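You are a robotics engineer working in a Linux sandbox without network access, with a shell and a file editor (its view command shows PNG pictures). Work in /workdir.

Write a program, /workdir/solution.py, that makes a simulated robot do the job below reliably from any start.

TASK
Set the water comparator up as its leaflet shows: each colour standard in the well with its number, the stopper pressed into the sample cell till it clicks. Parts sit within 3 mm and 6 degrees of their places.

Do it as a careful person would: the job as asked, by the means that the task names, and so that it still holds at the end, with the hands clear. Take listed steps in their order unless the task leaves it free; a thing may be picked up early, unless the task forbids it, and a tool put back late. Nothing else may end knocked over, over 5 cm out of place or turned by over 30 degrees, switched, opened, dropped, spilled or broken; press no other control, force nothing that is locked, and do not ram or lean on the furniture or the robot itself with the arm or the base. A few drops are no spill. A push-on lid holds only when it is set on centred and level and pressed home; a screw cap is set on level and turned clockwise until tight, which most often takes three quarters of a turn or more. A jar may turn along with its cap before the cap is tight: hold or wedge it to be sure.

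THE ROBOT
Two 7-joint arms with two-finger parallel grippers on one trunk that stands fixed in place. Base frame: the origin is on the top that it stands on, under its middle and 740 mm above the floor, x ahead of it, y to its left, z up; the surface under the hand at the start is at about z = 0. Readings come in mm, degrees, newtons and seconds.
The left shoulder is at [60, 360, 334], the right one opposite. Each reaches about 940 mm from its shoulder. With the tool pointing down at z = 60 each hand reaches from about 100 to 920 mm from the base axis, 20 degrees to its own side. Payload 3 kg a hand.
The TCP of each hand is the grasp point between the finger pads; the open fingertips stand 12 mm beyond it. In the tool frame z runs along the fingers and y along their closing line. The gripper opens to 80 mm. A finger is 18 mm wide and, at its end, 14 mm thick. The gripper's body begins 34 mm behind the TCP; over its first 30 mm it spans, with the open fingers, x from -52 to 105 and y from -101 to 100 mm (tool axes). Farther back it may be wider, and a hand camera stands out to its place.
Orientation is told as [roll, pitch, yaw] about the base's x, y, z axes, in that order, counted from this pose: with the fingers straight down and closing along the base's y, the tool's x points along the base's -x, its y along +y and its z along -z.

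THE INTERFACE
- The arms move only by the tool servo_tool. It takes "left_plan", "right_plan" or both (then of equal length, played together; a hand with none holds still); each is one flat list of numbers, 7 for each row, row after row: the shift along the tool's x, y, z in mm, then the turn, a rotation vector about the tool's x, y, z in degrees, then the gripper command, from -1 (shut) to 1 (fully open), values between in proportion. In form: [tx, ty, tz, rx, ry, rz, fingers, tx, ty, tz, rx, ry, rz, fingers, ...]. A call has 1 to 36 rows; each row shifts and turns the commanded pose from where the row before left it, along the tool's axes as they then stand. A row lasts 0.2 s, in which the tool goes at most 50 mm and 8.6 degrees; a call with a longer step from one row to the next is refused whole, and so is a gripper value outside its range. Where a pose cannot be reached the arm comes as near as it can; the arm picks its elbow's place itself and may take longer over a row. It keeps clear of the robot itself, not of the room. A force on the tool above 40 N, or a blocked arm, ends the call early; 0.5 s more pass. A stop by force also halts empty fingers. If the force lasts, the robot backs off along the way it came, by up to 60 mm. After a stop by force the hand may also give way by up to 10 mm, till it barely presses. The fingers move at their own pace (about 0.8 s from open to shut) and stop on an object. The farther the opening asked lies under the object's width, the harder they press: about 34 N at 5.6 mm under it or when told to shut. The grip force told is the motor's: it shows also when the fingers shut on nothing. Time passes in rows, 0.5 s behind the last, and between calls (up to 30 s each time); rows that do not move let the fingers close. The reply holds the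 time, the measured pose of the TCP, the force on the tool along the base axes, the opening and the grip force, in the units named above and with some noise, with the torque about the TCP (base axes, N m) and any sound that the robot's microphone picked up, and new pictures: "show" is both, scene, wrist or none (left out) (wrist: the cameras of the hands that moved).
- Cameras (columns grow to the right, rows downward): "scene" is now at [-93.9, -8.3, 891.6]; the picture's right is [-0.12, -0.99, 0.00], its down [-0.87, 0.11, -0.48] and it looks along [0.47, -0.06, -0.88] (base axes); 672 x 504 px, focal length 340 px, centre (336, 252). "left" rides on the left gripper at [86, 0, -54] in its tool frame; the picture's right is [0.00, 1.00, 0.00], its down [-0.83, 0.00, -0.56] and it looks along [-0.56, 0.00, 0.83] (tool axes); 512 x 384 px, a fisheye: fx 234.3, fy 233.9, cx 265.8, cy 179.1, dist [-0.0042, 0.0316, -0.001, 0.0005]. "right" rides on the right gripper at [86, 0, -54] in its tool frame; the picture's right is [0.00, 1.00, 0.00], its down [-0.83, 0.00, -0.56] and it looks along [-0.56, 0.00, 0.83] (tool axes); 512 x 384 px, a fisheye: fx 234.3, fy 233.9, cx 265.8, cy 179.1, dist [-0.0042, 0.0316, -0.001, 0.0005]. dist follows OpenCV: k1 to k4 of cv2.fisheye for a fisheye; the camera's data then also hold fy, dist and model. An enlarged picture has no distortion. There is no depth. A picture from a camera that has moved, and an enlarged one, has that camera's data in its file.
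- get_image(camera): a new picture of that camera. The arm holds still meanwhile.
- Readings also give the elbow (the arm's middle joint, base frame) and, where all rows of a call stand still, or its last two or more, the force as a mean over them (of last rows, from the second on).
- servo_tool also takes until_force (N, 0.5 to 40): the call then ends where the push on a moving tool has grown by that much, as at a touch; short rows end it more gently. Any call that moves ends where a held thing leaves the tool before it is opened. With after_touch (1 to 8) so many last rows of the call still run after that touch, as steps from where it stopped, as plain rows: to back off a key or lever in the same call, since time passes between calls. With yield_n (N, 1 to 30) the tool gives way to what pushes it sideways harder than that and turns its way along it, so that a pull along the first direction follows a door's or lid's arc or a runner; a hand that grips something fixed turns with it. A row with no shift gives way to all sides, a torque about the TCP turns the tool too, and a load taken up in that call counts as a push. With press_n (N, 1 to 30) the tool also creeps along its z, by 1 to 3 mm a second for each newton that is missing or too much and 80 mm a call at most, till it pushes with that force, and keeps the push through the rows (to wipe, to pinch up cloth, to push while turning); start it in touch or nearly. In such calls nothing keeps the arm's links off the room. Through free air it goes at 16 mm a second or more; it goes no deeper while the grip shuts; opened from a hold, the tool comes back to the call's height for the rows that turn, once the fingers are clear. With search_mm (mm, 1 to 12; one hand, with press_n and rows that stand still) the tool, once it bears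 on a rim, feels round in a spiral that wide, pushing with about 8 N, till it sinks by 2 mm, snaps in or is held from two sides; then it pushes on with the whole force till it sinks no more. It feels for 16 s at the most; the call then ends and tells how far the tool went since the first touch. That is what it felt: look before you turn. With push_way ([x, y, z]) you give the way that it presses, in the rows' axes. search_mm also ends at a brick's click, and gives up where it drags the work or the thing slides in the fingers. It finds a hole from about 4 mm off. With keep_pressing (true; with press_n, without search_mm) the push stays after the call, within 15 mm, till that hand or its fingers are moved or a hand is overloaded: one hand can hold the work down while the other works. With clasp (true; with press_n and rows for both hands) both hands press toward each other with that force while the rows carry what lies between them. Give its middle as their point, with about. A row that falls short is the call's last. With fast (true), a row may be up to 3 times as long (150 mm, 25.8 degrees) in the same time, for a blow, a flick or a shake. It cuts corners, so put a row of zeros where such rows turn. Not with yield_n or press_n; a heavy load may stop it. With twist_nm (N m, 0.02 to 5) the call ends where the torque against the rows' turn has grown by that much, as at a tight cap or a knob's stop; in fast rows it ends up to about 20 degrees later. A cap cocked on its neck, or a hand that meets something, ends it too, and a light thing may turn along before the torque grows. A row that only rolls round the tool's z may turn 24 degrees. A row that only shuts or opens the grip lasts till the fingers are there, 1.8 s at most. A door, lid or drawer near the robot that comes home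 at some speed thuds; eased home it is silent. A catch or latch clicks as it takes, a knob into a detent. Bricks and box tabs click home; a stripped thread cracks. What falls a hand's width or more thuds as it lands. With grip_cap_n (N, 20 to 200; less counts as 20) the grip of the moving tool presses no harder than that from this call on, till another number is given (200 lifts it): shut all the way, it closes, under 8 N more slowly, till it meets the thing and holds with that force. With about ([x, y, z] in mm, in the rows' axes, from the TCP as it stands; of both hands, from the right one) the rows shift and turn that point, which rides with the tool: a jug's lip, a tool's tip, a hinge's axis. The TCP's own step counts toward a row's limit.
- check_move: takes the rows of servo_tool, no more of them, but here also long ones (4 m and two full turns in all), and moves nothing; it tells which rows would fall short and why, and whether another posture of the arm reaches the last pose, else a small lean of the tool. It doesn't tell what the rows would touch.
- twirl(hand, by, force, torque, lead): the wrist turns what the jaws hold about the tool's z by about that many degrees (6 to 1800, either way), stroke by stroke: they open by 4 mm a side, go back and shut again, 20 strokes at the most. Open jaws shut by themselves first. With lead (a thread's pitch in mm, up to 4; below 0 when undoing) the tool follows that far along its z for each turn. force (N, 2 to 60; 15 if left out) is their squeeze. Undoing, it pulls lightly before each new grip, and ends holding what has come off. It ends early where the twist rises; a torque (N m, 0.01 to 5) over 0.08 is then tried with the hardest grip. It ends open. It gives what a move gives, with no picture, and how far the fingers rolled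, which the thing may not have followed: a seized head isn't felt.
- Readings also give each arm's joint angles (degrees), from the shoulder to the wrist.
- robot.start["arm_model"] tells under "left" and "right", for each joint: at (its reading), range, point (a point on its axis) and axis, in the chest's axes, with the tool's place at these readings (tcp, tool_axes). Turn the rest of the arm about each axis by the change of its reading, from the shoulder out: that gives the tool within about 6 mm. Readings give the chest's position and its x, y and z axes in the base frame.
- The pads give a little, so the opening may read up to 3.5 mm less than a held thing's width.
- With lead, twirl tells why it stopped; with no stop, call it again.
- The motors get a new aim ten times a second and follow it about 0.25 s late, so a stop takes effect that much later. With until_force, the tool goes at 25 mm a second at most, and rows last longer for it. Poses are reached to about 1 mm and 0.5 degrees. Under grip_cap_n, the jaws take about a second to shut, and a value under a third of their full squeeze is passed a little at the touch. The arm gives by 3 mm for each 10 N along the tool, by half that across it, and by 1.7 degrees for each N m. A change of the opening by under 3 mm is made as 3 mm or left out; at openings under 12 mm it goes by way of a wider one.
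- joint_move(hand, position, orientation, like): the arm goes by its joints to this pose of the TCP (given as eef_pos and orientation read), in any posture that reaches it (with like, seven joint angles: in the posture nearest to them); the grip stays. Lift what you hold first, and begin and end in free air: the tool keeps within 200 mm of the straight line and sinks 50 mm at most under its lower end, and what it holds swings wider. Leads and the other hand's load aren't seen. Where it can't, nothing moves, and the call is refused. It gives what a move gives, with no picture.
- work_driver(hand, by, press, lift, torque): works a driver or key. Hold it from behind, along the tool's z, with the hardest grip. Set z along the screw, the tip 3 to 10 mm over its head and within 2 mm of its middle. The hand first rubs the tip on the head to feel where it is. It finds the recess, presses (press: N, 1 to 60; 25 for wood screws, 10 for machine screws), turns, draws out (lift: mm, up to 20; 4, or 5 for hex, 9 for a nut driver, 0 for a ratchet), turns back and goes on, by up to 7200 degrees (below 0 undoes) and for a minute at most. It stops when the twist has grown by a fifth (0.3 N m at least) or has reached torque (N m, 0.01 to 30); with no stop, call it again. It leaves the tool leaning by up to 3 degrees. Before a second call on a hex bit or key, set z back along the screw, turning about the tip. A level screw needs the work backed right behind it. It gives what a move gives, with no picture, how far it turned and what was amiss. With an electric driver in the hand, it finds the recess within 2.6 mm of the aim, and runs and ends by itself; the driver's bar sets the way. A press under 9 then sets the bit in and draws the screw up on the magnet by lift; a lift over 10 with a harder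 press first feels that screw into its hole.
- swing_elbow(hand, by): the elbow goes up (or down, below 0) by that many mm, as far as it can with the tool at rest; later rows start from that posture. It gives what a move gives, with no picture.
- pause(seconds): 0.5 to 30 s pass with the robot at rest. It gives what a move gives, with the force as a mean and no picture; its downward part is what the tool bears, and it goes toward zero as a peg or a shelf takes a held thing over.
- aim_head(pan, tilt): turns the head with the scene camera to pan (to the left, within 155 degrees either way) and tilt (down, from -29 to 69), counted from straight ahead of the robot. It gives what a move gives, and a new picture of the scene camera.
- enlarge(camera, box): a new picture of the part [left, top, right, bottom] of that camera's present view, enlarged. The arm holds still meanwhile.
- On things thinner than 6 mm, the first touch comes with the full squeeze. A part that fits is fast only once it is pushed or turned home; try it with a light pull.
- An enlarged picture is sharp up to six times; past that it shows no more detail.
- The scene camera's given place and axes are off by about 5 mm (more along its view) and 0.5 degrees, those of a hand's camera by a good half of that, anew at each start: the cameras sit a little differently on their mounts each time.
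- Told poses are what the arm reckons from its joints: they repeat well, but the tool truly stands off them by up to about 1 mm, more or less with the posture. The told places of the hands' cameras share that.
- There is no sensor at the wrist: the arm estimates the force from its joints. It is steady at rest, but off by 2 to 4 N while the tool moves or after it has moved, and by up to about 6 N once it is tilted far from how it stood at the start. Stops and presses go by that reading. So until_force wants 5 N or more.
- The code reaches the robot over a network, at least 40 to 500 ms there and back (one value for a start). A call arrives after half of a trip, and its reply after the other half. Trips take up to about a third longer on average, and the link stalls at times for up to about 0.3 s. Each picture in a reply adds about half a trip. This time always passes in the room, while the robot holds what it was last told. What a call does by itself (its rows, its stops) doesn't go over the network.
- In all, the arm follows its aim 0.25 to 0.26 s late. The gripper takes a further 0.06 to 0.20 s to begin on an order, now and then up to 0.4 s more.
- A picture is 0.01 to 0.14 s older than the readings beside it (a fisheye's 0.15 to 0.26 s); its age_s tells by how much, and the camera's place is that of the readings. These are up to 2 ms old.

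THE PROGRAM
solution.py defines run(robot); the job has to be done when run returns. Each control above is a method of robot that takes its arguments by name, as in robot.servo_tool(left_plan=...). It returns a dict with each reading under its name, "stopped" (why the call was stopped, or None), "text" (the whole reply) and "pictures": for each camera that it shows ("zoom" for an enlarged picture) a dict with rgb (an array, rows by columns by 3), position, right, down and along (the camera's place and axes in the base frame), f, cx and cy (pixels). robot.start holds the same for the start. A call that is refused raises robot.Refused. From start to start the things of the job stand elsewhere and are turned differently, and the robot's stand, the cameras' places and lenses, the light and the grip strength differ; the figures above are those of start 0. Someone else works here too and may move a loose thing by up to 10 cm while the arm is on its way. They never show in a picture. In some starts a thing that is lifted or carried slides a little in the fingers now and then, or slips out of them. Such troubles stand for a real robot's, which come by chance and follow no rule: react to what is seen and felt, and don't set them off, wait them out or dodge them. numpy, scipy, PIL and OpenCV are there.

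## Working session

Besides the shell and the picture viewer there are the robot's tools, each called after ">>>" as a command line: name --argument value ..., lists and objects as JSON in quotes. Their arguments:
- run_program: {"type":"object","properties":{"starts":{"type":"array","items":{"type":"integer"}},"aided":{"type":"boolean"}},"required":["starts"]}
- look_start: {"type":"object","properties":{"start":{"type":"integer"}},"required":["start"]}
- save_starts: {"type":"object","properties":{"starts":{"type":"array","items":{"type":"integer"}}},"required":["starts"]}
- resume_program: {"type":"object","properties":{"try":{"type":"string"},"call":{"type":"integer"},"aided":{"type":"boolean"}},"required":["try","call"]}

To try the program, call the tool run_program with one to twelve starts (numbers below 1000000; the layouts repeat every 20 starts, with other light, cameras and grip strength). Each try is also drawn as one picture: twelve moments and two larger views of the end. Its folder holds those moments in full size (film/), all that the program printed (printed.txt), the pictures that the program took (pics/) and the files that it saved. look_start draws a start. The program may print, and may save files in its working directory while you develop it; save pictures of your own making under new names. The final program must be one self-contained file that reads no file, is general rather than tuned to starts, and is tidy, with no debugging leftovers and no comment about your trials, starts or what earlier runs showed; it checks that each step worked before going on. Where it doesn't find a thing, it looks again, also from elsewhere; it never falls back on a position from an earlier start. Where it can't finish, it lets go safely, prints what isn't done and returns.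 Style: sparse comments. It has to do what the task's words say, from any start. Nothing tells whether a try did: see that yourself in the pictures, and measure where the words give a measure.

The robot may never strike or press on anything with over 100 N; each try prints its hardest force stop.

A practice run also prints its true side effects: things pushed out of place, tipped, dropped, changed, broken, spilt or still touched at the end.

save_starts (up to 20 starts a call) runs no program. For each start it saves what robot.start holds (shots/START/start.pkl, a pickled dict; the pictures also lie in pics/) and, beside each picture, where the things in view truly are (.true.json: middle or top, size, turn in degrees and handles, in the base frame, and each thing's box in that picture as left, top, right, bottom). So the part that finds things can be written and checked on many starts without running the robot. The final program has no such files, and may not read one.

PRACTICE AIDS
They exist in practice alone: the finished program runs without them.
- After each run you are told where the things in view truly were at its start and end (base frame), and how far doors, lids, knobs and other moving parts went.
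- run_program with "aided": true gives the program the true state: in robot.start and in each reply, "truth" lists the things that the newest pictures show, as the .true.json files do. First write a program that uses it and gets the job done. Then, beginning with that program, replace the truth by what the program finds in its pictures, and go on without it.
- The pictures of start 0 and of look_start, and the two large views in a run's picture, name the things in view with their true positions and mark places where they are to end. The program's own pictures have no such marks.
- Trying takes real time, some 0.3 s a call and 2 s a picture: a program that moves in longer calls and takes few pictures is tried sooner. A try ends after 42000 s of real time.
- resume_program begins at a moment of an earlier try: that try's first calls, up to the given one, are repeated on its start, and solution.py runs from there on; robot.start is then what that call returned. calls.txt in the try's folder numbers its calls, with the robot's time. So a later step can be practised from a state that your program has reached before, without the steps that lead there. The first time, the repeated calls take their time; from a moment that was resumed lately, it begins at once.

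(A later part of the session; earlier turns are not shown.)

```bash
cd /workdir; cat dev/p2a_view.py dev/p2b_see.py
```

```text
# ---------------------------------------------------------------- pictures

def told_pose(picture):
    axes = np.column_stack([picture[k] for k in ('right', 'down', 'along')])
    return frame(picture['position'], Rotation.from_matrix(axes).as_matrix())


class View:
    """A picture with its camera, which stands at the told pose unless a better one is given."""

    def __init__(self, picture, pose=None):
        self.rgb = picture['rgb']
        self.pose = told_pose(picture) if pose is None else pose
        self.focal = np.array([picture['f'], picture.get('fy', picture['f'])])
        self.centre = np.array([picture['cx'], picture['cy']]) - 0.5
        self.dist = picture.get('dist')
        self.size = np.array(self.rgb.shape[1::-1])
        self.layers = {}

    @property
    def eye(self):
        return self.pose[:3, 3]

    def bend(self, angle):
        return angle * np.polyval([*self.dist[::-1], 1], angle * angle)

    def pixels(self, points):
        p = (points - self.eye) @ self.pose[:3, :3]
        if self.dist is None:
            flat = p[..., :2] / np.maximum(p[..., 2:], 1e-3)
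        else:
            off = norm(p[..., :2], axis=-1, keepdims=True) + 1e-9
            flat = p[..., :2] / off * self.bend(np.minimum(np.arctan2(off, p[..., 2:]), 1.5))
        return flat * self.focal + self.centre

    def rays(self, pixels):
        flat = (np.asarray(pixels, float) - self.centre) / self.focal
        if self.dist is not None:
            off, angles = norm(flat, axis=-1, keepdims=True) + 1e-9, np.linspace(0, 1.5, 300)
            flat = flat / off * np.tan(np.interp(off, self.bend(angles), angles))
        return unit(np.concatenate([flat, np.ones_like(flat[..., :1])], -1)) @ self.pose[:3, :3].T

    def on_level(self, pixels, height):
        rays = self.rays(pixels)
        return self.eye + rays * (height - self.eye[2]) / np.minimum(rays[..., 2:], -0.05)

    def shows(self, points, border=3):
        uv = self.pixels(points)
        return ((uv > border) & (uv < self.size - 1 - border)).all(-1)

    def scale(self, place):
        """Pixels to the millimetre at a place."""
        return self.focal[0] / norm(place - self.eye)

    def layer(self, key, make):
        if key not in self.layers:
            self.layers[key] = make()
        return self.layers[key]

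    def sample(self, image, uv):
        flat = np.clip(uv, -9, 4000).astype(np.float32).reshape(-1, uv.shape[-2], 2)
        parts = [cv2.remap(image, flat[i:i + 30000], None, cv2.INTER_LINEAR) for i in range(0, len(flat), 30000)]
        return np.concatenate(parts).reshape(uv.shape[:-1] + image.shape[2:])

    def slopes(self, blur):
        def make():
            if blur > 1:
                return cv2.GaussianBlur(self.slopes(1), (0, 0), np.sqrt(blur * blur - 1)) * blur
            soft = cv2.GaussianBlur(self.rgb.astype(np.float32), (0, 0), 0.8)
            du, dv = (cv2.Scharr(soft, -1, *order) / 10 for order in ((1, 0), (0, 1)))
            return np.dstack([(du * du).mean(2), (du * dv).mean(2), (dv * dv).mean(2)])
        return self.layer(('slopes', blur), make)

    def edges(self, points, tangents, blur, contrast=15.0):
        """How well the picture shows an edge along the tangent at each point, from -1 to 1."""
        uv = self.pixels(points)
        u, v = np.moveaxis(unit(self.pixels(points + 0.3 * tangents) - uv), -1, 0)
        uu, mixed, vv = np.moveaxis(self.sample(self.slopes(blur), uv), -1, 0)
        along = np.maximum(u * u * uu + 2 * u * v * mixed + v * v * vv, 0)
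        step = np.sqrt(np.maximum(uu + vv - along, 0)) - np.sqrt(along)
        return step / (np.abs(step) + contrast)

    def tint(self, points, colour):
        """How well the picture has this colour at each point, from 0 to 1."""
        hue, width, depth = colour

        def make():
            soft = cv2.GaussianBlur(self.rgb.astype(np.float32), (0, 0), 1)
            shade, rich, bright = cv2.split(cv2.cvtColor(soft, cv2.COLOR_RGB2HSV))
            if hue is None:
                return np.clip((0.3 - rich) / 0.12, 0, 1) * np.clip((bright - 50) / 30, 0, 1)
            near = np.exp(-(wrap(shade - hue) / width) ** 4)
            return near * np.clip((rich / depth - 0.7) * 2, 0, 1) * np.clip((bright - 20) / 25, 0, 1)
        return self.sample(self.layer(colour, make), self.pixels(points))


def top_view(views, low, high, step):
    """Pictures from one eye, later ones over earlier ones, as one that looks straight down."""
    points, eye = grid(low, high, step), views[0].eye
    rgb = np.zeros(points.shape, np.float32)
    for view in views:
        uv = view.pixels(points)
        share = np.clip(np.minimum(uv, view.size - 1 - uv).min(-1, keepdims=True) / 12, 0, 1)
        rgb += share * (view.sample(view.rgb, uv) - rgb)
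    cy, cx = (eye[:2] - low) / step + 0.5
    return View(dict(rgb=rgb, f=eye[2] / step, cx=cx, cy=cy), frame(eye, turn(90, 0, 180)))


def climb(score, spread, blurs, rounds=7, count=160):
    """Finds the offsets that score best, by sampling ever closer round the best ones so far."""
    random = np.random.default_rng(0)
    spread = np.asarray(spread, float)
    mean, shape = np.zeros(len(spread)), np.eye(len(spread))
    for blur in blurs:
        for _ in range(rounds):
            tries = mean + random.standard_normal((count, len(spread))) @ np.linalg.cholesky(shape).T
            tries[0] = mean
            best = tries[np.argsort(-score(tries * spread, blur))[:count // 6]]
            steps = best - mean
            shape = 0.25 * shape + 0.75 * steps.T @ steps / len(best) + 1e-9 * np.eye(len(spread))
            mean = best.mean(0)
        shape *= 2.5
    return mean * spread, float(score(mean[None] * spread, blurs[-1])[0])


def nudged(pose, offsets, pivot=(0, 0, 0)):
    """The pose shifted and turned about pivot, in its own axes, by each row of six offsets."""
    steps = np.tile(np.eye(4), (len(offsets), 1, 1))
    steps[:, :3, :3] = Rotation.from_rotvec(offsets[:, 3:], degrees=True).as_matrix()
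    steps[:, :3, 3] = offsets[:, :3] + pivot - steps[:, :3, :3] @ np.asarray(pivot, float)
    return pose @ steps


def strokes(lines, step):
    """Points and tangents along straight lines."""
    points, tangents = [], []
    for a, b in np.asarray(lines, float):
        count = max(1, int(norm(b - a) / step))
        points.append(a + np.outer((np.arange(count) + 0.5) / count, b - a))
        tangents.append(np.tile(unit(b - a), (count, 1)))
    return np.vstack(points), np.vstack(tangents)


def placed(poses, points, tangents):
    """Points and tangents, given in a thing's frame, for each of its poses."""
    axes = poses[:, :3, :3].transpose(0, 2, 1)
    return points @ axes + poses[:, None, :3, 3], tangents @ axes


# ---------------------------------------------------------------- fixtures

# Each label on the block: the middle of its ink, half its width and the ink's area.
LABELS = np.array([(-22.7, 116.1, 4, 45), (-22.9, 79.15, 4, 45), (-21.6, 41.9, 4, 32), (-23.85, 0.4, 17, 111),
                   (-22.8, -42.0, 4, 48), (-22.7, -79.1, 4, 46), (-22.95, -116.5, 8, 76)])


def find_board(view):
    """The blue board with the dark block and the pale rack on it, roughly, or None."""
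    x, y = np.moveaxis(grid((-160, -380), (160, 380), 5)[..., :2], -1, 0)
    board = (abs(x) < 130) & (abs(y) < 350)
    covered = ((abs(x + 30) < 44) & (abs(y) < 137)) | ((abs(x + 15) < 58) & (abs(y - 250) < 72))
    model = (board & ~covered).astype(np.float32)
    best, found = 0.45 * model.size * model.var(), None
    for yaw in range(-45, 46, 3):
        pose = frame((380, 0, 0), turn(yaw))
        blue = view.tint(carried(pose, grid((-460, -780), (460, 780), 5) + BOARD_TOP * UP), BOARD_BLUE)
        _, fit, _, (v, u) = cv2.minMaxLoc(cv2.matchTemplate(blue, model, cv2.TM_CCOEFF))
        if fit > best:
            best, found = fit, pose @ frame((5 * u - 300, 5 * v - 400, 0))
    return found


def fit_panel(view, guess, corners, spread, blurs):
    """Slides and turns a rectangle on the table till its edges lie on edges of the picture."""
    points, tangents = strokes(list(zip(corners, np.roll(corners, 1, 0))), 10)
    level = frame(guess[:3, 3])

    def poses(offsets):
        return nudged(level, offsets @ np.eye(6)[[0, 1, 5]]) @ inv(level) @ guess
    offset, fit = climb(lambda o, blur: view.edges(*placed(poses(o), points, tangents), blur).mean(1),
                        spread, blurs, count=400)
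    return poses(offset[None])[0], fit


def fit_board(view, guess):
    corners = [(x, y, BOARD_TOP) for x, y in ((-130, -350), (-130, 350), (130, 350), (130, -350))]
    return fit_panel(view, guess, corners, (5, 6, 1.5), (5, 2, 1))[0]


def fit_slot(view, block):
    """The block's pose, set right across the slot by the long edges of its top."""
    corners = [(-32, -135, 0), (-32, 135, 0), (51.3, 135, 0), (51.3, -135, 0)]
    pose = fit_panel(view, block, corners, (1.2, 1.2, 0.5), (2, 1))[0]
    return pose @ frame((0, carried(inv(pose), block[:3, 3])[1], 0))


def fit_leaflet(view, board):
    """The leaflet leans behind the board; its frame lies in the middle of its lower edge."""
    corners = [(0, -210, 0), (0, 210, 0), (0, 210, 303), (0, -210, 303)]
    fits = [fit_panel(view, board @ frame((170, y, 0), turn(0, 29)), corners, (20, 30, 4), (3, 1.5, 1))
            for y in (-120, -60, 0, 60, 120)]
    pose, fit = max(fits, key=lambda f: f[1])
    return pose if fit > 0.3 else None


def ink(view, points, step):
    """How far the picture at these points stands out as thin and light on dark."""
    grey = view.sample(view.layer('grey', lambda: view.rgb.astype(np.float32).mean(2)), view.pixels(points))
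    size = int(7 / step) | 1
    ground = cv2.morphologyEx(grey, cv2.MORPH_OPEN, np.ones((size, size)))
    return (grey - ground) / (ground + 15)


def read_labels(view, block):
    """The labels that are in plain sight near their places: their numbers and pixels."""
    numbers, pixels = [], []
    for number, (x, y, half, area) in enumerate(LABELS):
        at = np.array([x, y, 0.0])
        for _ in range(2):
            patch = carried(block, at + grid((-7, -half - 4), (7, half + 4), 1 / 3))
            grey = view.sample(view.rgb, view.pixels(patch)).astype(float).mean(2)
            rim = np.concatenate([grey[0], grey[-1], grey[:, 0], grey[:, -1]])
            ground = np.median(rim)
            peak = np.percentile(grey, 97) - ground + 1e-6
            weight = np.clip((grey - ground) / peak - 0.2, 0, 0.5) + 1e-9
            centre = np.average(patch, (0, 1), np.broadcast_to(weight[..., None], patch.shape))
            at = carried(inv(block), centre)
        if (view.shows(patch).all() and peak > 0.5 * ground + 8 and rim.max() - ground < 0.45 * peak
                and 0.7 < weight.sum() / 4.5 / area < 1.6):
            numbers.append(number)
            pixels.append(view.pixels(centre))
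    return numbers, np.array(pixels)


def match_labels(view, guess, reach, yaws):
    """The block's pose near the guess at which the row of labels fits best."""
    plane = grid((-32, -128), (-14, 128), 1)
    model = np.any([(np.abs(plane[..., :2] - (x, y)) < (3 if half > 10 else 5, half)).all(-1)
                    for x, y, half, _ in LABELS], 0)
    best, found = -1, guess
    for yaw in yaws:
        pose = guess @ frame(axes=turn(yaw))
        points = carried(pose, grid((-32 - reach, -128 - reach), (-14 + reach, 128 + reach), 1))
        seen = cv2.GaussianBlur(np.clip(ink(view, points, 1), 0, 1), (0, 0), 1.5)
        _, fit, _, (v, u) = cv2.minMaxLoc(cv2.matchTemplate(seen, model.astype(np.float32), cv2.TM_CCOEFF))
        if fit > best:
            best, found = fit, pose @ frame((u - reach, v - reach, 0))
    return found


def fit_block(view, guess, reach=14, yaws=(-3, -1.5, 0, 1.5, 3)):
    """The block's pose as this camera sees it, or None."""
    block = match_labels(view, guess, reach, yaws)
    for _ in range(2):
        numbers, pixels = read_labels(view, block)
        if len(numbers) < 3:
            return None
        marks = LABELS[numbers, :3] * (1, 1, 0)

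        def misses(p, start=block):
            pose = start @ frame(p[:3], turn(p[3]))
            off = (view.pixels(carried(pose, marks)) - pixels) / view.scale(pose[:3, 3])
            return np.append(off, (pose[2, 3] - guess[2, 3]) * 0.05)
        fit = least_squares(misses, np.zeros(4), loss='soft_l1', f_scale=0.3)
        block = block @ frame(fit.x[:3], turn(fit.x[3]))
    return block if np.median(np.abs(fit.fun)) < 0.5 else None


def fit_pads(view, tool, opening):
    """The camera's pose on the hand, from where it sees the finger pads, and how well they match."""
    rim = np.array([[(8.7, 9.2, -4), (8.7, 9.2, 9)], [(8.7, 0, 10), (8.7, 8, 10)], [(-8.7, 0, -4.6), (-8.7, 0, 2)],
                    [(-8.7, 0.5, -4.6), (-8.7, 7.5, -4.6)], [(8, 8, -4.6), (-8, 8, -4.6)]])
    face = np.array([(x, y, z) for x, z in ((8.7, 7), (8.7, 2), (8.7, -3), (0, -4.6), (-5, -4.6)) for y in (1, 6)])
    rim, face = (np.vstack([(p + (0, opening / 2, 0)) * (1, side, 1) for side in (1, -1)]) for p in (rim, face))
    points, tangents = strokes(rim, 1.0)
    grey = cv2.GaussianBlur(view.rgb.astype(np.float32).mean(2), (0, 0), 1.5)
    light = grey / (grey + np.percentile(grey[view.size[1] // 2:], 60))

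    def score(offsets, blur):
        poses = nudged(tool, np.hstack([-offsets, 0 * offsets]))
        dark = 1 - view.sample(light, view.pixels(placed(poses, face, face)[0])).mean(1)
        return view.edges(*placed(poses, points, tangents), blur, 40).mean(1) + dark * (blur - 0.6) / 2
    offset, _ = climb(score, (3.5, 3, 3.5), (4, 2, 1), count=300)
    tool = tool @ frame(-offset)
    return inv(tool) @ view.pose, view.edges(*placed(tool[None], points, tangents), 1).mean()


# ---------------------------------------------------------------- parts

ALWAYS, FROM_ABOVE, FROM_BELOW = (-2, 2), (0.1, 2), (-2, -0.1)


def arc(height, radius, start, end):
    a = np.radians(np.linspace(start, end, max(3, int(radius * (end - start) / 130)) + 1))
    points = np.column_stack([radius * np.cos(a), radius * np.sin(a), np.full_like(a, height)])
    return list(zip(points, points[1:]))


def flanks(low, high, radius):
    return [[(0, y, low), (0, y, high)] for y in (-radius, radius)]


@lru_cache(None)
def outline(part):
    """Edges of a part whose x faces the camera: points, tangents and the sines of the elevations that show them."""
    if part is SCREEN:
        top, foot = ([(2, y, z) for y in (-100, 100)] for z in (70, 0))
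        groups = [([top, foot], ALWAYS), (np.array([top]) * (-1, 1, 1), FROM_ABOVE)]
        groups += [(list(zip(top, foot)), ALWAYS)] * 2 + [([[(2, y, 70), (-2, y, 70)] for y in (-100, 100)], ALWAYS)] * 6
    elif part is CELL:
        groups = [(flanks(0, 62, 12) + arc(62, 12, -90, 90) + arc(0, 12, -90, 90) + arc(42, 12.2, -80, 80)
                   + arc(44.5, 12.2, -80, 80) + arc(3.5, 8.7, -80, 80), ALWAYS),
                  (arc(62, 12, 90, 270) + arc(62, 9.2, 0, 360) + arc(3.5, 8.7, 100, 260), FROM_ABOVE),
                  (arc(0, 12, 90, 270), FROM_BELOW)]
    elif part is STOPPER:
        groups = [(flanks(8, 18, 12.2) + arc(8, 12, -90, 90) + arc(19, 11.5, -90, 90), ALWAYS),
                  (arc(18.7, 11.6, 90, 270), FROM_ABOVE), (arc(0, 9, -50, 50), (-2, 0.9)),
                  (flanks(0, 8, 9.3), (-0.7, 0.5)), (arc(0, 9, 90, 270), FROM_BELOW), (arc(8, 12, 90, 270), (-2, -0.9))]
    else:
        groups = [(flanks(0, 73, 8) + [line for z in (0, 50, 61, 73.5) for line in arc(z, 8, -80, 80)], ALWAYS),
                  (arc(73.6, 7.6, 90, 270) * 2, FROM_ABOVE), (arc(0, 8, 90, 270), FROM_BELOW)]
    drawn = [(*strokes(lines, 4 if part is SCREEN else 2.5), shown) for lines, shown in groups]
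    return (np.vstack([d[0] for d in drawn]), np.vstack([d[1] for d in drawn]),
            np.vstack([np.tile(d[2], (len(d[0]), 1)) for d in drawn]))


@lru_cache(None)
def paint(part):
    """Points on and beside a part whose x faces the camera, and whether each should show its colour."""
    if part is SCREEN:
        inside = [(2, y, z) for y in range(-90, 91, 20) for z in (8, 35, 62)]
        beside = [(2, y, z) for y in (-105, 105) for z in (5, 20, 35, 50)]
    elif part is STOPPER:
        inside = [(r * c, r * s, z) for z, r in ((2, 9), (10, 11), (17, 11), (19, 5))
                  for c, s in ((0.7, -0.7), (1, 0), (0.7, 0.7))]
        beside = [(0, y, z) for y in (-15, 15) for z in (4, 10, 16)]
    else:
        inside = [(6.5, y, z) for y in (-4.5, 4.5) for z in (4, 13, 22, 30, 38, 46, 64, 67, 70, 73)]
        beside = [(0, y, z) for y in (-11, 11) for z in (10, 30, 45, 68)] + [(7.5, y, z) for y in (-3, 3) for z in (53, 58)]
    return np.array(inside + beside, float), np.arange(len(inside + beside)) < len(inside)


def facing(part, poses, eye):
    """The poses turned about the part's axis, as far as that leaves it the same, so that x faces the eye."""
    feet, axes = poses[:, :3, 3], poses[:, :3, 2]
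    side = unit(np.cross(axes, eye - feet))
    if part.length:
        side = poses[:, :3, 0] * np.where((side * poses[:, :3, 0]).sum(1, keepdims=True) < 0, -1, 1)
    turned = poses.copy()
    turned[:, :3, 0], turned[:, :3, 1] = np.cross(side, axes), side
    return turned


def scorer(view, part, guess=None, solids=(), every=1):
    """A function that tells how well the picture shows the part at each of some poses, up to about 1."""
    points, tangents, shown = (a[::every] for a in outline(part))
    spots, inside = paint(part)
    seen, lit = np.ones(len(points)), np.ones(len(spots))
    if guess is not None:
        pose = facing(part, guess[None], view.eye)[0]
        seen, lit = (view.shows(p) & unhidden(view.eye, p, solids) for p in (carried(pose, points), carried(pose, spots)))

    def share(values, weights, least):
        return (values * weights).sum(-1) / np.maximum(weights.sum(-1), least)

    def score(poses, blur):
        poses = facing(part, poses, view.eye)
        lead = poses if guess is None else guess[None]
        rise = (unit(view.eye - lead[:, :3, 3] - lead[:, :3, 2] * part.height / 2) * lead[:, :3, 2]).sum(1)[:, None]
        edges = view.edges(*placed(poses, points, tangents), blur, 8 if part is CELL else 15)
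        fit = share(edges, seen * ((rise > shown[:, 0]) & (rise < shown[:, 1])), 0.4 * len(points))
        if part is CELL:
            return fit * 1.5
        tint = view.tint(placed(poses, spots, spots)[0], part.colour)
        coloured = share(tint, lit * inside, 0.4 * inside.sum())
        return fit * (0.5 + 0.5 * coloured) + 0.5 * coloured - 0.3 * share(tint, lit * ~inside, 1)
    return score


def fit_part(views, part, guess, ways, solids=(), pivot=None, stiffness=0.0):
    """The best pose near the guess and its score. Each way is a likely shift and turn, in base axes."""
    scores = [scorer(view, part, guess, solids) for view in views]
    pivot = frame(middle(part, guess) if pivot is None else pivot)
    ways = np.asarray(ways, float)
    loose = norm(ways[:, :3], axis=1).max() * max(view.scale(pivot[:3, 3]) for view in views)

    def poses(amounts):
        return nudged(pivot, amounts @ ways) @ inv(pivot) @ guess

    def score(amounts, blur):
        return np.mean([s(poses(amounts), blur) for s in scores], 0) - stiffness * (amounts ** 2).sum(1)
    blurs = [blur for blur in (6, 3.5) if blur < loose / 1.5] + [2, 1]
    amounts, fit = climb(score, np.ones(len(ways)), blurs, rounds=len(ways) + 2, count=60 * len(ways))
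    return poses(amounts[None])[0], fit


def on_floor(part, pose, reach):
    """The ways in which a part that rests like this can be off."""
    ways = np.diag([reach, reach, 0, 0, 0, 0])[:2]
    if part.length or 45 < lean(pose) < 135:
        ways = np.vstack([ways, [0, 0, 0, 0, 0, reach * (0.4 if part.length else 3 if part is STOPPER else 1.5)]])
    return ways


def postures(part):
    """The poses in which a part can rest with its middle over the origin."""
    half = frame((0, 0, -part.height / 2))
    if part.length:
        flat = frame(part.radius * UP, turn(0, 0, 90)) @ half
        return [frame(axes=turn(yaw)) @ pose for yaw in range(0, 180, 5) for pose in (flat, frame())]
    lying = [frame(part.radius * UP, turn(yaw, 90)) @ half for yaw in range(0, 360, 30 if part is STOPPER else 12)]
    return [frame()] + lying + [frame(part.height * UP, turn(0, 180))] * (part is STOPPER)


def candidates(view, part, places, count):
    """The likeliest resting poses of a part over these places, no two of them alike."""
    score, blur = scorer(view, part, every=3), np.clip(round(2 * view.scale(places.mean(0))), 2, 4)
    found = []
    for rest in postures(part):
        core = places + middle(part, rest)
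        if part is CELL:
            energy = view.sample(view.slopes(4 * blur), view.pixels(core))
            worth = energy[:, 0] + energy[:, 2] > 60
        else:
            worth = view.tint(places + carried(rest, (0, 0, 0.45 * part.height)), part.colour) > 0.2
        if worth.any():
            poses = np.tile(rest, (worth.sum(), 1, 1))
            poses[:, :3, 3] += places[worth]
            fits = np.concatenate([score(poses[i:i + 4000], blur) for i in range(0, len(poses), 4000)])
            found += [(fits[i], poses[i]) for i in np.argsort(-fits)[:40]]
    kept = []
    for _, pose in sorted(found, key=lambda f: -f[0]):
        if all(norm(middle(part, pose) - middle(part, k)) > 12 or pose[:3, 2] @ k[:3, 2] < 0.6 for k in kept):
            kept.append(pose)
            if len(kept) == count:
                break
    return kept
```

```bash
cd /workdir; cat dev/p3_plan.py
```

```text
# ---------------------------------------------------------------- planning

@dataclass
class Plan:
    """hold is the part's pose in the hand, target its pose when it is let go."""
    arm: Arm
    part: Part
    pick: np.ndarray
    width: float
    opening: float
    hold: np.ndarray
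    target: np.ndarray

    @property
    def place(self):
        return self.target @ inv(self.hold)

    @property
    def far_end(self):
        """The end of a long part's x that the arm doesn't hide at the target: 1 or -1."""
        return np.sign(self.target[1, 0]) * -self.arm.sign


def grasps(part, pose):
    """Ways to take a part: (cost, tool pose, the part's frame turned to the jaws, width between them)."""
    axis, foot = pose[:3, 2], pose[:3, 3]
    bearing = np.degrees(np.arctan2(axis[1], axis[0]))
    if part.length:
        yaws, pitches = heading(pose) + np.array([0, 180]), (0,)
    elif abs(axis[2]) > 0.98:
        yaws, pitches = np.arange(-180, 180, 15), (0, -12, 12, -25, 25, 35, 45)
    else:
        yaws, pitches = bearing + np.array([0, 180]), (0, -10, -20, -27, 10, 20, 30, 37, 44)
    if axis[2] > 0.8:
        heights = [part.grip_height]
    elif part is STOPPER:
        heights = [7.0 if axis[2] < -0.8 else 17.0]
    else:
        heights = [part.height - 12, part.height / 2, 12]
    for yaw in yaws:
        turned = axis_frame(foot, axis, turn(yaw)[:, 1])
        for pitch in pitches:
            for rank, height in enumerate(heights):
                cost = (pitch / 20) ** 2 + 0.6 * (pitch != 0) + 2 * rank
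                yield cost, tool_frame(foot + height * axis, yaw, pitch), turned, 2 * part.radius
    if abs(axis[2]) < 0.2 and not part.length:
        turned = axis_frame(foot, axis, turn(bearing)[:, 1])
        for yaw in (bearing - 90, bearing + 90):
            yield 6.0, tool_frame(middle(part, pose), yaw), turned, part.height


class Planner:
    def __init__(self, arms, bench):
        self.arms, self.bench = arms, bench

    def robot_solids(self):
        return [s for arm in self.arms for s in arm.body()] + [rod(frame(), 75, 120), rod(frame(), 45, 900)]

    def room(self):
        return self.bench.ground() + self.bench.fixtures()

    def seats(self, part):
        """Targets, as (cost, pose), that seat a part; best with the hand's camera over the labels."""
        if part.length:
            return [(0, spun(self.bench.seat(part), yaw)) for yaw in (0, 180)]
        return [((yaw / 45) ** 2, spun(self.bench.seat(part), yaw))
                for yaw in range(-180, 180, 15)]

    def spots(self, part, near, tilts):
        """Targets that leave a part on a free, even stretch of the bench, leaning by one of these angles."""
        places = self.bench.places((-190, -330), (110, 330), 10)
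        room = np.min([d(places + 15 * UP) for d in self.bench.obstacles(but=(part,)) + self.robot_solids()], 0)
        even = [self.bench.floor(places + 30 * turn(yaw)[:, 0]) == places[:, 2] for yaw in range(0, 360, 45)]
        costs = norm(places - near, axis=1) / 120 + np.maximum(0, 70 - room) / 12 + 2 * (places[:, 2] < BOARD_TOP)
        costs[(room < 42) | ~np.all(even, 0)] = np.inf
        targets = []
        for _ in range(4):
            best = costs.argmin()
            if not np.isfinite(costs[best]):
                break
            for tilt in tilts:
                rest = frame(axes=turn(0, tilt)) @ frame((0, 0, -part.height / 2))
                rest[2, 3] += 3 - carried(rest, part_skin(part))[:, 2].min()
                cost = costs[best] + abs((tilt + 45) % 90 - 45) / 8
                targets += [(cost, frame(places[best], turn(yaw)) @ rest) for yaw in range(0, 360, 30)]
            costs[norm(places - places[best], axis=1) < 110] = np.inf
        return targets

    def free(self, part, pose, opening, margin):
        """Whether the hand can come straight down to this pose."""
        skin = carried(pose, hand_skin(round(opening)))
        solids = self.bench.obstacles(but=(part,)) + self.robot_solids()
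        return all(clearance(skin + rise * UP, solids) > margin for rise in (0, 15, 35, 60))

    def lowered(self, pose, opening):
        """The pose, raised so that the hand stays off what the part lies on; None if the pads miss it then."""
        skin = carried(pose, hand_skin(round(opening)))
        below = self.bench.floor(skin)
        below[below > pose[2, 3]] = BOARD_TOP
        rise = max(0.0, 1.5 + (below - skin[:, 2]).max())
        return shifted(pose, rise * UP) if rise < 9.5 else None

    def fits(self, part, place, width):
        skin = carried(place, hand_skin(round(min(width + 7, 80))))
        solids = self.bench.obstacles(but=(part, CELL) if part is STOPPER else (part,)) + self.robot_solids()
        return clearance(skin, solids) > 2 and clearance(skin, self.bench.ground()) > 1

    def options(self, arm, ways, targets, twist_cost):
        """(cost, way's number, target's number) for all pairs that the arm reaches."""
        def strains(poses, rise):
            both = [shifted(pose, up * UP) for pose in poses for up in (0, rise)]
            return arm.strain(both, self.room()).reshape(-1, 2).max(1)

        pairs, places = [], {}
        ends = np.array([pose for _, pose in targets])
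        for index, ((cost, pick, turned, _), strain) in enumerate(zip(ways, strains([w[1] for w in ways], 90))):
            if not np.isfinite(strain):
                continue
            hold = inv(pick) @ turned
            for number, place in enumerate(ends @ inv(hold)):
                if place[2, 2] < -0.3 and abs(place[2, 1]) < 0.3:
                    key = number, tuple(np.round(hold[:3, 2], 2))
                    places.setdefault(key, place)
                    twist = abs(wrap(heading(place) - heading(pick)))
                    extra = targets[number][0] + (place[2, 2] + 1) * 3 + twist * twist_cost
                    pairs.append((cost + strain + extra, key, index, number))
        strain = dict(zip(places, strains(places.values(), 80))) if places else {}
        return [(cost + strain[key], index, number) for cost, key, index, number in pairs if np.isfinite(strain[key])]

    def plans(self, part, pose, targets):
        """Ways to take the part and bring it to one of the targets, the easiest first."""
        ways = list(grasps(part, pose))
        twist_cost = 0.5 if part.length or (part in STANDARDS and lean(pose) < 10) else 0.008
        options = sorted(((*option, arm) for arm in self.arms if targets
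                          for option in self.options(arm, ways, targets, twist_cost)), key=lambda o: o[0])
        given = set()
        for slack, margin, sight, dearer in ((18, 6, 0.8, 8), (12, 3, 0.8, 12), (7, 1, 0.6, 1e3), (7, 1, 0.2, 1e3)):
            picks, places = {}, {}
            for cost, index, number, arm in options:
                _, pick, turned, width = ways[index]
                opening = min(width + slack, 80)
                if cost > options[0][0] + dearer:
                    break
                if index not in picks:
                    pick = self.lowered(pick, opening)
                    good = pick is not None and self.free(part, pick, opening, margin)
                    good = good and self.bench.exposed(part, pose, carried(pick, CAMERA) + HOVER * UP) > sight
                    picks[index] = pick if good else None
                way = index, arm, *(targets[number][1][:2, 3] // 60), (heading(targets[number][1]) + 45) // 90
                if picks[index] is None or way in given:
                    continue
                plan = Plan(arm, part, picks[index], width, opening, inv(picks[index]) @ turned, targets[number][1])
                key = number, tuple(np.round(plan.hold[:3, 2:], 1).ravel())
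                if key not in places:
                    places[key] = self.fits(part, plan.place, width)
                if places[key]:
                    given.add(way)
                    yield plan

    def moves(self, part, pose):
        """Plans that bring a part nearer to its seat: into it, else upright, else to where it can be stood up."""
        near, upright = middle(part, pose), (0, -14, 14, -26, 26) if part is STOPPER else (0,)
        if lean(pose) < 10:
            yield from islice(self.plans(part, pose, self.seats(part)), 8)
        if part.length:
            return
        yield from islice(self.plans(part, pose, self.spots(part, near, upright)), 20)
        for tilts in [(90, -90)] * bool(lean(pose) < 135) + [(112, -112)]:
            spots = sorted(self.spots(part, near, tilts), key=lambda spot: spot[0])
            handy = (spot for spot in spots[::3]
                     if norm(middle(part, spot[1]) - near) > 40 and self.can_raise(part, spot[1], upright))
            yield from islice(self.plans(part, pose, list(islice(handy, 6))), 8)

    def can_raise(self, part, pose, tilts):
        axis = unit(pose[:3, 2] * (1, 1, 0))
        centre = middle(part, pose) * (1, 1, 0)
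        centre[2] = self.bench.floor(centre)[0] + part.radius
        lying = axis_frame(centre - axis * part.height / 2, axis, np.cross(UP, axis))
        return next(self.plans(part, lying, self.spots(part, centre, tilts)), None) is not None

    def refuge(self, plan):
        """Where a held part can be put down: on a free spot, else where it came from."""
        part, held = plan.part, plan.arm.pose @ plan.hold
        if part.length:
            return min((spun(self.bench.sockets(part)[0], yaw) for yaw in (0, 180)), key=lambda t: angle_between(t, held))
        spots = self.spots(part, held[:3, 3], (0,) if lean(held) < 45 else (90, -90))
        for _, target in sorted(spots, key=lambda spot: spot[0] + angle_between(spot[1], held) / 20):
            place = target @ inv(plan.hold)
            if self.fits(part, place, plan.width) and np.isfinite(plan.arm.strain([place], self.room())[0]):
                return target
        return plan.pick @ plan.hold

    def route(self, arm, goal):
        """Up, across as low as is safe, and down."""
        start, skin = arm.pose, arm.skin()[::2]
        solids = self.bench.obstacles(but=(arm.load.part,) if arm.load else ()) + self.bench.ground()
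        for level in np.arange(min(start[2, 3], goal[2, 3]), 380, 10):
            ends = [shifted(pose, max(0, level - pose[2, 3]) * UP) for pose in (start, goal)]
            if all(clearance(carried(pose, skin), solids) > 12 for pose in [ends[0]] + arm.line(*ends, 15, 10)):
                return [pose for pose, end in zip(ends, (start, goal)) if pose[2, 3] > end[2, 3] + 0.5] + [goal]
        raise Trouble('there is no clear way for the hand')
```

```bash
cd /workdir; cat dev/p4_job.py
```

```text
# ---------------------------------------------------------------- looking

class Eyes:
    """Keeps the bench up to date from the three cameras."""

    def __init__(self, link, bench):
        self.link, self.bench = link, bench
        self.mounts, self.head_fix = {}, np.eye(4)

    def calibrate(self, arm):
        """Takes the camera's pose from the better of two looks at the open fingers."""
        picture = self.link('get_image', camera=arm.side)['pictures'][arm.side]
        mount, fit = fit_pads(View(picture), arm.pose, arm.opening)
        if fit > self.mounts.get(arm, (None, -1))[1]:
            self.mounts[arm] = mount, fit

    def hand(self, arm, reply=None):
        reply = reply or self.link('get_image', camera=arm.side)
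        return View(reply['pictures'][arm.side], arm.pose @ self.mounts[arm][0])

    def head(self, picture):
        return View(picture, self.head_fix @ told_pose(picture))

    def whole(self):
        return self.head(self.link('get_image', camera='scene')['pictures']['scene'])

    def enlarged(self, whole, points):
        uv = np.clip(whole.pixels(points), 0, whole.size)
        corners = [int(v) for v in (*uv.min(0), *uv.max(0))]
        return self.head(self.link('enlarge', camera='scene', box=corners)['pictures']['zoom'])

    def overview(self):
        """Finds the board, the block and the leaflet, and gives a sharp view of the bench from above."""
        for pan, tilt in ((0, 62), (35, 52), (-35, 52)):
            whole = self.head(self.link('aim_head', pan=pan, tilt=tilt)['pictures']['scene'])
            board = find_board(whole)
            if board is None:
                continue
            tiles = [carried(board, grid((-260, y - 195), (190, y + 195), 30).reshape(-1, 3)) for y in (-350, 350, 0)]
            span = np.vstack(tiles)[:, :2]
            view = top_view([whole] + [self.enlarged(whole, tile) for tile in tiles], span.min(0), span.max(0), 0.75)
            board = fit_board(view, board)
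            block = fit_block(view, board @ frame((-43, 0, BLOCK_TOP)), 115, range(-36, 37, 3))
            leaflet = fit_leaflet(whole, board)
            if block is not None and leaflet is not None:
                self.bench.board, self.bench.block, self.bench.leaflet = board, block, leaflet
                return view
        raise Trouble('the comparator is not in sight')

    def block(self, view):
        """Updates the block's pose from a hand's camera."""
        block = fit_block(view, self.bench.block)
        if block is None:
            block = fit_block(view, self.bench.block, 110, range(-30, 31, 3))
        if block is None:
            raise Trouble('the labels on the block are not in sight')
        step = block @ inv(self.bench.block)
        for part, pose in self.bench.parts.items():
            if self.bench.seated(part):
                self.bench.parts[part] = step @ pose
        self.bench.block = block

    def best(self, views, part, guesses, reach):
        """The best fit of a part near any of the guesses, and its score; a fit in a socket is favoured."""
        solids, sockets = self.bench.blinds(part), self.bench.sockets(part)
        found, top = None, -1
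        for guess in guesses:
            pose, fit = fit_part(views, part, guess, on_floor(part, guess, reach), solids, stiffness=0.003)
            if any(alike(pose, socket, 6) for socket in sockets):
                fit += 0.08
            elif not self.bench.carries(part, pose):
                fit -= 0.2
            if fit > top:
                found, top = pose, fit
        return found, top

    def search(self, view, part, places, guess=None):
        """Looks for a part near the guess or in its sockets, then over these places; notes it if it is found."""
        sockets = [pose for pose in self.bench.sockets(part) if view.shows(middle(part, pose))]
        found = self.best([view], part, [] if guess is None else self.bench.levels(part, guess), 4)
        if found[1] < 0.85:
            found = max(found, self.best([view], part, sockets, 2.5), key=lambda f: f[1])
        places = places[view.shows(places)]
        if len(places) and (found[1] < 0.85 or lean(found[0]) > 10):
            guesses = candidates(view, part, places[::3] if part.length else places, 8)
            guesses = [level for guess in guesses for level in self.bench.levels(part, guess)]
            found = max(found, self.best([view], part, guesses, 3), key=lambda f: f[1])
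        if found[1] > SEEN[part]:
            self.bench.parts[part] = found[0]
        return found[1] > SEEN[part]

    def close_up(self, view, part):
        """Updates a part's pose from close by, also if it has been moved."""
        guess = self.bench.parts.pop(part)
        if not self.search(view, part, self.bench.around(middle(part, guess), 130), guess):
            raise Trouble(f'the {part.name} is not where it was seen')
        pose = self.bench.parts[part]
        if part.length and alike(pose, guess, 15):
            # Seen edge on, the screen doesn't show where its ends are.
            self.bench.parts[part] = pose @ frame((carried(inv(pose), guess[:3, 3])[0], 0, 0))
        return self.bench.parts[part]

    def still_there(self, view, part):
        """False if the picture should show the part where it was last seen, and doesn't."""
        pose = self.bench.parts[part]
        return self.bench.exposed(part, pose, view.eye) < 0.75 or self.best([view], part, [pose], 1.5)[1] > 0.4

    def in_hand(self, view, plan):
        """Updates how a part sits in the fingers. It can slide down and turn between the pads."""
        tool, hidden = plan.arm.pose, []
        held = tool @ plan.hold
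        ways = np.zeros((5, 6))
        ways[0, :3], ways[1, :3], ways[2, 3:], ways[3, :3], ways[4, 3:] = UP, tool[:3, 0], tool[:3, 1], tool[:3, 1], UP
        spread = np.array([2.0, 0.5, 1.2, 0.3])
        if plan.part.length:
            spread = np.array([1.0, 3.0, 1.2, 0.8, 0.3])
            hidden = [box(held @ frame((-55 * plan.far_end, 0, 0)), (-100, -20, -20), (100, 20, 100))]
        for doubt in (np.ones(5), np.array([2.5, 3, 8, 1, 1])):
            scaled = (ways * doubt[:, None])[:len(spread)] * spread[:, None]
            pose, fit = fit_part([view], plan.part, held, scaled, hidden, tool[:3, 3], 0.012)
            if fit > 0.6:
                break
        if fit > 0.4:
            hold = inv(tool) @ pose
            flat = (1, 0 if plan.part.length else 1, 1)
            plan.hold = axis_frame(hold[:3, 3] * flat, unit(hold[:3, 2] * flat), plan.hold[:3, 1])


# ---------------------------------------------------------------- the job

class Job:
    def __init__(self, robot):
        self.link, self.bench = Link(robot), Bench()
        self.arms = [Arm(self.link, side) for side in ('left', 'right')]
        self.planner, self.eyes = Planner(self.arms, self.bench), Eyes(self.link, self.bench)
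        self.done = set()

    def swing(self, arm, bearing):
        """Takes the empty hand high round its shoulder. Going by the joints keeps the elbow on top."""
        bearings = np.linspace(arm.bearing(arm.pose[:3, 3]), bearing, 3)
        ring = [tool_frame(arm.shoulder * (1, 1, 0) + turn(b) @ (420, 0, 350), b) for b in bearings]
        if gap(arm.pose, ring[0]) > 20:
            arm.move(shifted(arm.pose, max(0, 230 - arm.pose[2, 3]) * UP), step=25)
            arm.fingers = 1.0
            arm.move(ring[0], step=45)
            arm.lift_elbow()
        for pose, joints in zip(ring[1:], arm.postures(ring[1:])[0]):
            self.link('joint_move', hand=arm.side, position=pose[:3, 3].tolist(),
                      orientation=[0.0, 0.0, float(heading(pose))], like=joints.tolist())

    def park(self, arm):
        if arm.load is not None:
            arm.feel([(arm.pose[2, 3], 4)], 6)
            self.let_go(arm.load)
        if not arm.parked:
            self.swing(arm, 60 * arm.sign)

    def go(self, arm, goal, step=35.0, rest=2, **options):
        return arm.move(*self.planner.route(arm, goal), step=step, rest=rest, **options)

    def visit(self, poses):
        """Brings the hand that has it easiest to one of the poses, and gives its view from there."""
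        strains = [(strain, arm, pose) for arm in self.arms
                   for pose, strain in zip(poses, arm.strain(poses, self.planner.room())) if np.isfinite(strain)]
        for _, arm, pose in sorted(strains, key=lambda s: s[0]):
            self.clear_for(arm)
            if arm.reaches(pose):
                return arm, self.eyes.hand(arm, self.go(arm, pose, show='wrist'))
        raise Trouble('neither hand gets there')

    def clear_for(self, arm):
        self.park(self.arms[arm is self.arms[0]])
        if arm.parked:
            self.swing(arm, -50 * arm.sign)
        arm.lift_elbow()

    def begin(self):
        """Calibrates the hands' cameras on their fingers, and the head's on the block as a hand sees it."""
        for arm in self.arms:
            self.eyes.calibrate(arm)
            self.park(arm)
            self.eyes.calibrate(arm)
        view = self.eyes.overview()
        told = self.bench.block
        over = shifted(told, 110 * UP)
        _, near = self.visit([tool_frame(carried(over, (0, y, 0)), heading(told)) for y in (0, -60, 60)])
        self.eyes.block(near)
        if gap(told, self.bench.block) < 30:
            fix = self.bench.block @ inv(told)
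            self.eyes.head_fix, view.pose = fix @ self.eyes.head_fix, fix @ view.pose
            self.bench.board = fit_board(view, frame((fix @ self.bench.board)[:3, 3] * (1, 1, 0), turn(heading(self.bench.board))))
            self.bench.leaflet = fix @ self.bench.leaflet
        self.take_stock(view)

    def take_stock(self, view):
        places = self.bench.places((-250, -520), (140, 520), 4)
        for part in reversed(PARTS):
            self.bench.parts.pop(part, None)
            if part is CELL and self.bench.seated(STOPPER):
                self.bench.parts[part] = self.bench.seat(part)
            else:
                self.eyes.search(view, part, places)
        self.done = {part for part in self.done if self.bench.seated(part)}

    def survey(self):
        for arm in self.arms:
            self.park(arm)
        self.take_stock(self.eyes.overview())

    def seek(self, part):
        """Looks with the hands' cameras where the head's doesn't see."""
        places = self.bench.places((-250, -520), (140, 520), 4)
        for y, yaw in ((-230, -90), (230, 90), (60, -90), (-60, 90), (-330, 0), (330, 0)):
            poses = [tool_frame(carried(self.bench.board, (x, y, 230)), heading(self.bench.board) + yaw) for x in (-50, 20)]
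            try:
                _, view = self.visit(poses)
            except Trouble:
                continue
            if self.eyes.search(view, part, places[norm(places - view.eye, axis=1) < 520]):
                return
        raise Trouble(f'the {part.name} is nowhere to be seen')

    def choose(self, part):
        for plan in self.planner.moves(part, self.bench.parts[part]):
            self.clear_for(plan.arm)
            stops = [shifted(pose, rise * UP) for pose in (plan.pick, plan.place) for rise in (90, 0, 90)]
            if plan.arm.reaches(*stops):
                return plan
        raise Trouble(f'neither hand can take the {part.name}')

    def take(self, plan):
        """Looks, reaches down, looks again and grips. False if the part isn't where the plan has it."""
        arm, part = plan.arm, plan.part
        planned = self.bench.parts[part]
        arm.fingers = plan.opening / 40 - 1
        view = self.eyes.hand(arm, self.go(arm, shifted(plan.pick, HOVER * UP), show='wrist'))
        if not alike(self.eyes.close_up(view, part), planned, 7):
            return False
        pick = follow(part, planned, self.bench.parts[part]) @ plan.pick
        arm.move(shifted(pick, HOVER * UP), step=10)
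        reply = arm.move(pick, step=5, rest=2, until_force=8, show='wrist')
        if reply['stopped']:
            raise Trouble(f'the hand met something on its way to the {part.name}')
        if not self.eyes.still_there(self.eyes.hand(arm, reply), part):
            arm.move(shifted(arm.pose, HOVER * UP), step=12)
            return False
        arm.move(pick, rest=1)
        hold = inv(arm.pose) @ pick @ plan.hold
        arm.grip(0)
        if not -4 < arm.opening - plan.width < 2 or arm.opening < 1.5:
            arm.grip(plan.opening)
            raise Trouble(f'the fingers missed the {part.name}')
        plan.hold[[0, 2], 3] = hold[[0, 2], 3]
        arm.load = plan
        del self.bench.parts[part]
        arm.move(shifted(arm.pose, 35 * UP), step=10)
        return True

    def poise(self, arm, goal):
        for _ in range(3):
            arm.move(goal, step=8, rest=1)
            if norm((arm.pose - goal)[:2, 3]) < 0.35:
                break

    def sight_seat(self, plan, reply):
        """Sets the plan's target and hold right from what is seen above the seat."""
        part, before = plan.part, self.bench.block
        view = self.eyes.hand(plan.arm, reply)
        if part is SCREEN:
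            self.sight_slot(plan, view)
        else:
            self.eyes.block(view)
            self.eyes.in_hand(view, plan)
        plan.target = frame(self.bench.seat(part)[:3, 3], (self.bench.block @ inv(before) @ plan.target)[:3, :3])
        if part is STOPPER and self.eyes.best([view], CELL, [self.bench.seat(CELL)], 1)[1] < 0.5:
            self.done.discard(CELL)
            raise Trouble('the sample cell is not in its well')

    def sight_slot(self, plan, view):
        """The hand's camera sees the screen edge on: it tells where the slot runs, the head's where it ends."""
        whole = self.eyes.whole()
        side = self.eyes.enlarged(whole, carried(self.bench.block, box_skin((-45, -150, 0), (60, 150, 90), 300)))
        block = fit_block(side, self.bench.block, 110, range(-30, 31, 3))
        if block is None:
            raise Trouble('the labels on the block are not in sight')
        if gap(block, self.bench.block) > 6:
            self.bench.block = block
            return
        self.bench.block = fit_slot(view, self.bench.block)
        side.pose = self.bench.block @ inv(block) @ side.pose
        self.eyes.in_hand(side, plan)

    def insert(self, plan):
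        arm, part = plan.arm, plan.part
        depth = 8.0 if part is STOPPER else WELL_DEPTH
        aside = self.bench.block[:3, 0] * (-10 if part is SCREEN else 0)
        for attempt in range(5):
            for _ in range(3):
                aim = plan.place
                self.sight_seat(plan, self.go(arm, shifted(aim, aside + (depth + 16) * UP), step=25, show='wrist'))
                if gap(aim, plan.place) < 6:
                    break
            if part is SCREEN:
                down = self.slide_in(plan, (1, 2, 1, 3, 0)[attempt])
            else:
                self.poise(arm, shifted(plan.place, (depth + 4) * UP))
                down = self.press(plan) if part is STOPPER else self.sink(plan)
            if down:
                return
            arm.move(shifted(arm.pose, (depth + (25 if part is SCREEN else 10) - self.height(plan)) * UP), step=5)
        raise Trouble(f'the {part.name} does not go in')

    def height(self, plan):
        return (plan.arm.pose @ plan.hold)[2, 3] - plan.target[2, 3]

    def feel_for_hole(self, arm, force):
        down = [float(v) for v in -arm.pose[2, :3]]
        arm.play([arm.pose] * 10, press_n=force, search_mm=4, push_way=down)

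    def sink(self, plan):
        """Lowers a part into its well, slowly at the mouth and the floor. Tells whether it is down."""
        for force in (10, 16, 20):
            height = self.height(plan)
            if height > 2:
                plan.arm.feel([(min(9, height - 2), 1.5), (height - 13, 4), (8, 1)], force)
            if force == 16 and self.height(plan) > WELL_DEPTH - 4:
                self.feel_for_hole(plan.arm, 12)
        return self.height(plan) < 3.5

    def slide_in(self, plan, past):
        """The slot is barely longer than the screen: one corner dips in and finds the slot's end, then the other sinks."""
        end = plan.far_end
        corner = frame((end * SCREEN.length / 2, 0, 0))

        def tool(along, depth, tilt):
            dip = frame((end * along, 0, WELL_DEPTH - depth), turn(0, end * tilt))
            return plan.target @ corner @ dip @ inv(corner) @ inv(plan.hold)
        self.poise(plan.arm, tool(-4, -4, 4))
        marks = [(-4, -4, 4), (-4, 6, 4), (past, 6, 4), (past, 6, 0), (past / 2, 12, 0)]
        path = [tool(*mark) for a, b, rows in zip(marks, marks[1:], (7, 4, 7, 3))
                for mark in np.linspace(a, b, rows + 1)[1:]]
        if plan.arm.play(path, until_force=14)['stopped']:
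            return False
        plan.arm.feel([(self.height(plan) - 4, 3), (8, 1)], 12)
        return self.height(plan) < 6

    def press(self, plan):
        """Presses the stopper into the cell. Tells whether it clicked."""
        self.link.sounds.clear()
        plan.arm.feel([(self.height(plan) + 12, 1)], 30)
        if not self.clicked() and self.height(plan) > 3:
            plan.arm.move(shifted(plan.arm.pose, 8 * UP), step=4)
            self.feel_for_hole(plan.arm, 30)
        return self.clicked() or self.height(plan) < 3

    def clicked(self):
        return any('snap' in sound or 'click' in sound for sound in self.link.sounds)

    def let_go(self, plan):
        """Opens, draws back and looks at how the part stands."""
        arm, part = plan.arm, plan.part
        pushed = arm.read('contact_force')[2]
        if pushed > 8:
            arm.move(shifted(arm.pose, 0.25 * pushed * UP))
        self.bench.parts[part], arm.load = arm.pose @ plan.hold, None
        arm.grip(min(plan.width + 7, 80))
        return self.eyes.hand(arm, arm.move(shifted(arm.pose, HOVER * UP), step=12, rest=2, show='wrist'))

    def set_down(self, plan):
        self.go(plan.arm, shifted(plan.place, 25 * UP), step=25, rest=1)
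        plan.arm.feel([(16, 4), (18, 1.2)], 6)
        self.eyes.close_up(self.let_go(plan), plan.part)

    def check(self, view, part):
        """Counts a part as done if the picture shows it down in its seat."""
        seat = self.bench.seat(part)
        if part is SCREEN:
            # The hand's camera sees it edge on, so the next survey is its check.
            return self.done.add(part)
        ways = [(0, 0, 4, 0, 0, 0), (0.3, 0, 0, 0, 0, 0), (0, 0.4, 0, 0, 0, 0)]
        pose, fit = fit_part([view], part, seat, ways, self.bench.blinds(part), stiffness=0.01)
        if fit < 0.4:
            raise Trouble(f'the {part.name} is not in its place')
        self.bench.parts[part] = pose
        if pose[2, 3] - seat[2, 3] < 3 and (part is not STOPPER or self.clicked()):
            self.done.add(part)

    def push_home(self, part):
        """Presses with shut fingertips on a part that stands in its seat but may not be down."""
        top = carried(self.bench.seat(part), (0, 0, part.height + 12))
        yaws = np.array([-90, 90] if part is SCREEN else [0, -20, 20]) + heading(self.bench.block)
        arm, _ = self.visit([tool_frame(top + 35 * UP, yaw, pitch) for yaw in yaws for pitch in (0, 10)])
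        arm.grip(0)
        self.link.sounds.clear()
        arm.feel([(22, 4), (26, 1)], 33 if part is STOPPER else 10)
        rest = arm.pose[2, 3] - top[2]
        arm.move(shifted(arm.pose, 45 * UP), step=10)
        if rest > 2.5:
            raise Trouble(f'the {part.name} does not go down')
        self.done.add(part)

    def advance(self, part):
        """One step toward having the part in its seat."""
        if part not in self.bench.parts:
            self.seek(part)
        if self.bench.seated(part):
            return self.push_home(part)
        plan = self.choose(part)
        seating = gap(plan.target, self.bench.seat(part)) < 1
        if not self.take(plan):
            return
        if seating:
            self.insert(plan)
            self.check(self.let_go(plan), part)
        else:
            self.set_down(plan)

    def free_hands(self):
        """Stands a held part on the bench."""
        for arm in self.arms:
            plan = arm.load
            if plan is not None:
                arm.move(shifted(arm.pose, 35 * UP), step=10)
                plan.target = self.planner.refuge(plan)
                self.set_down(plan)

    def install(self, part):
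        for _ in range(9):
            if part in self.done or (part is STOPPER and CELL not in self.done):
                return
            try:
                self.advance(part)
            except Trouble as trouble:
                print(f'{trouble}; looking again')
                self.persist(self.free_hands)
                self.persist(self.survey)

    def persist(self, step):
        for _ in range(3):
            try:
                step()
                return True
            except Trouble as trouble:
                print(trouble)
        return False

    def run(self):
        if not self.persist(self.begin):
            return
        for _ in range(3):
            for part in PARTS:
                self.install(part)
            self.persist(self.survey)
            if len(self.done) == len(PARTS):
                return


def run(robot):
    job = Job(robot)
    job.run()
    left = [part.name for part in PARTS if part not in job.done]
    print(f'not done: {", ".join(left)}' if left else 'the comparator is set up')
```

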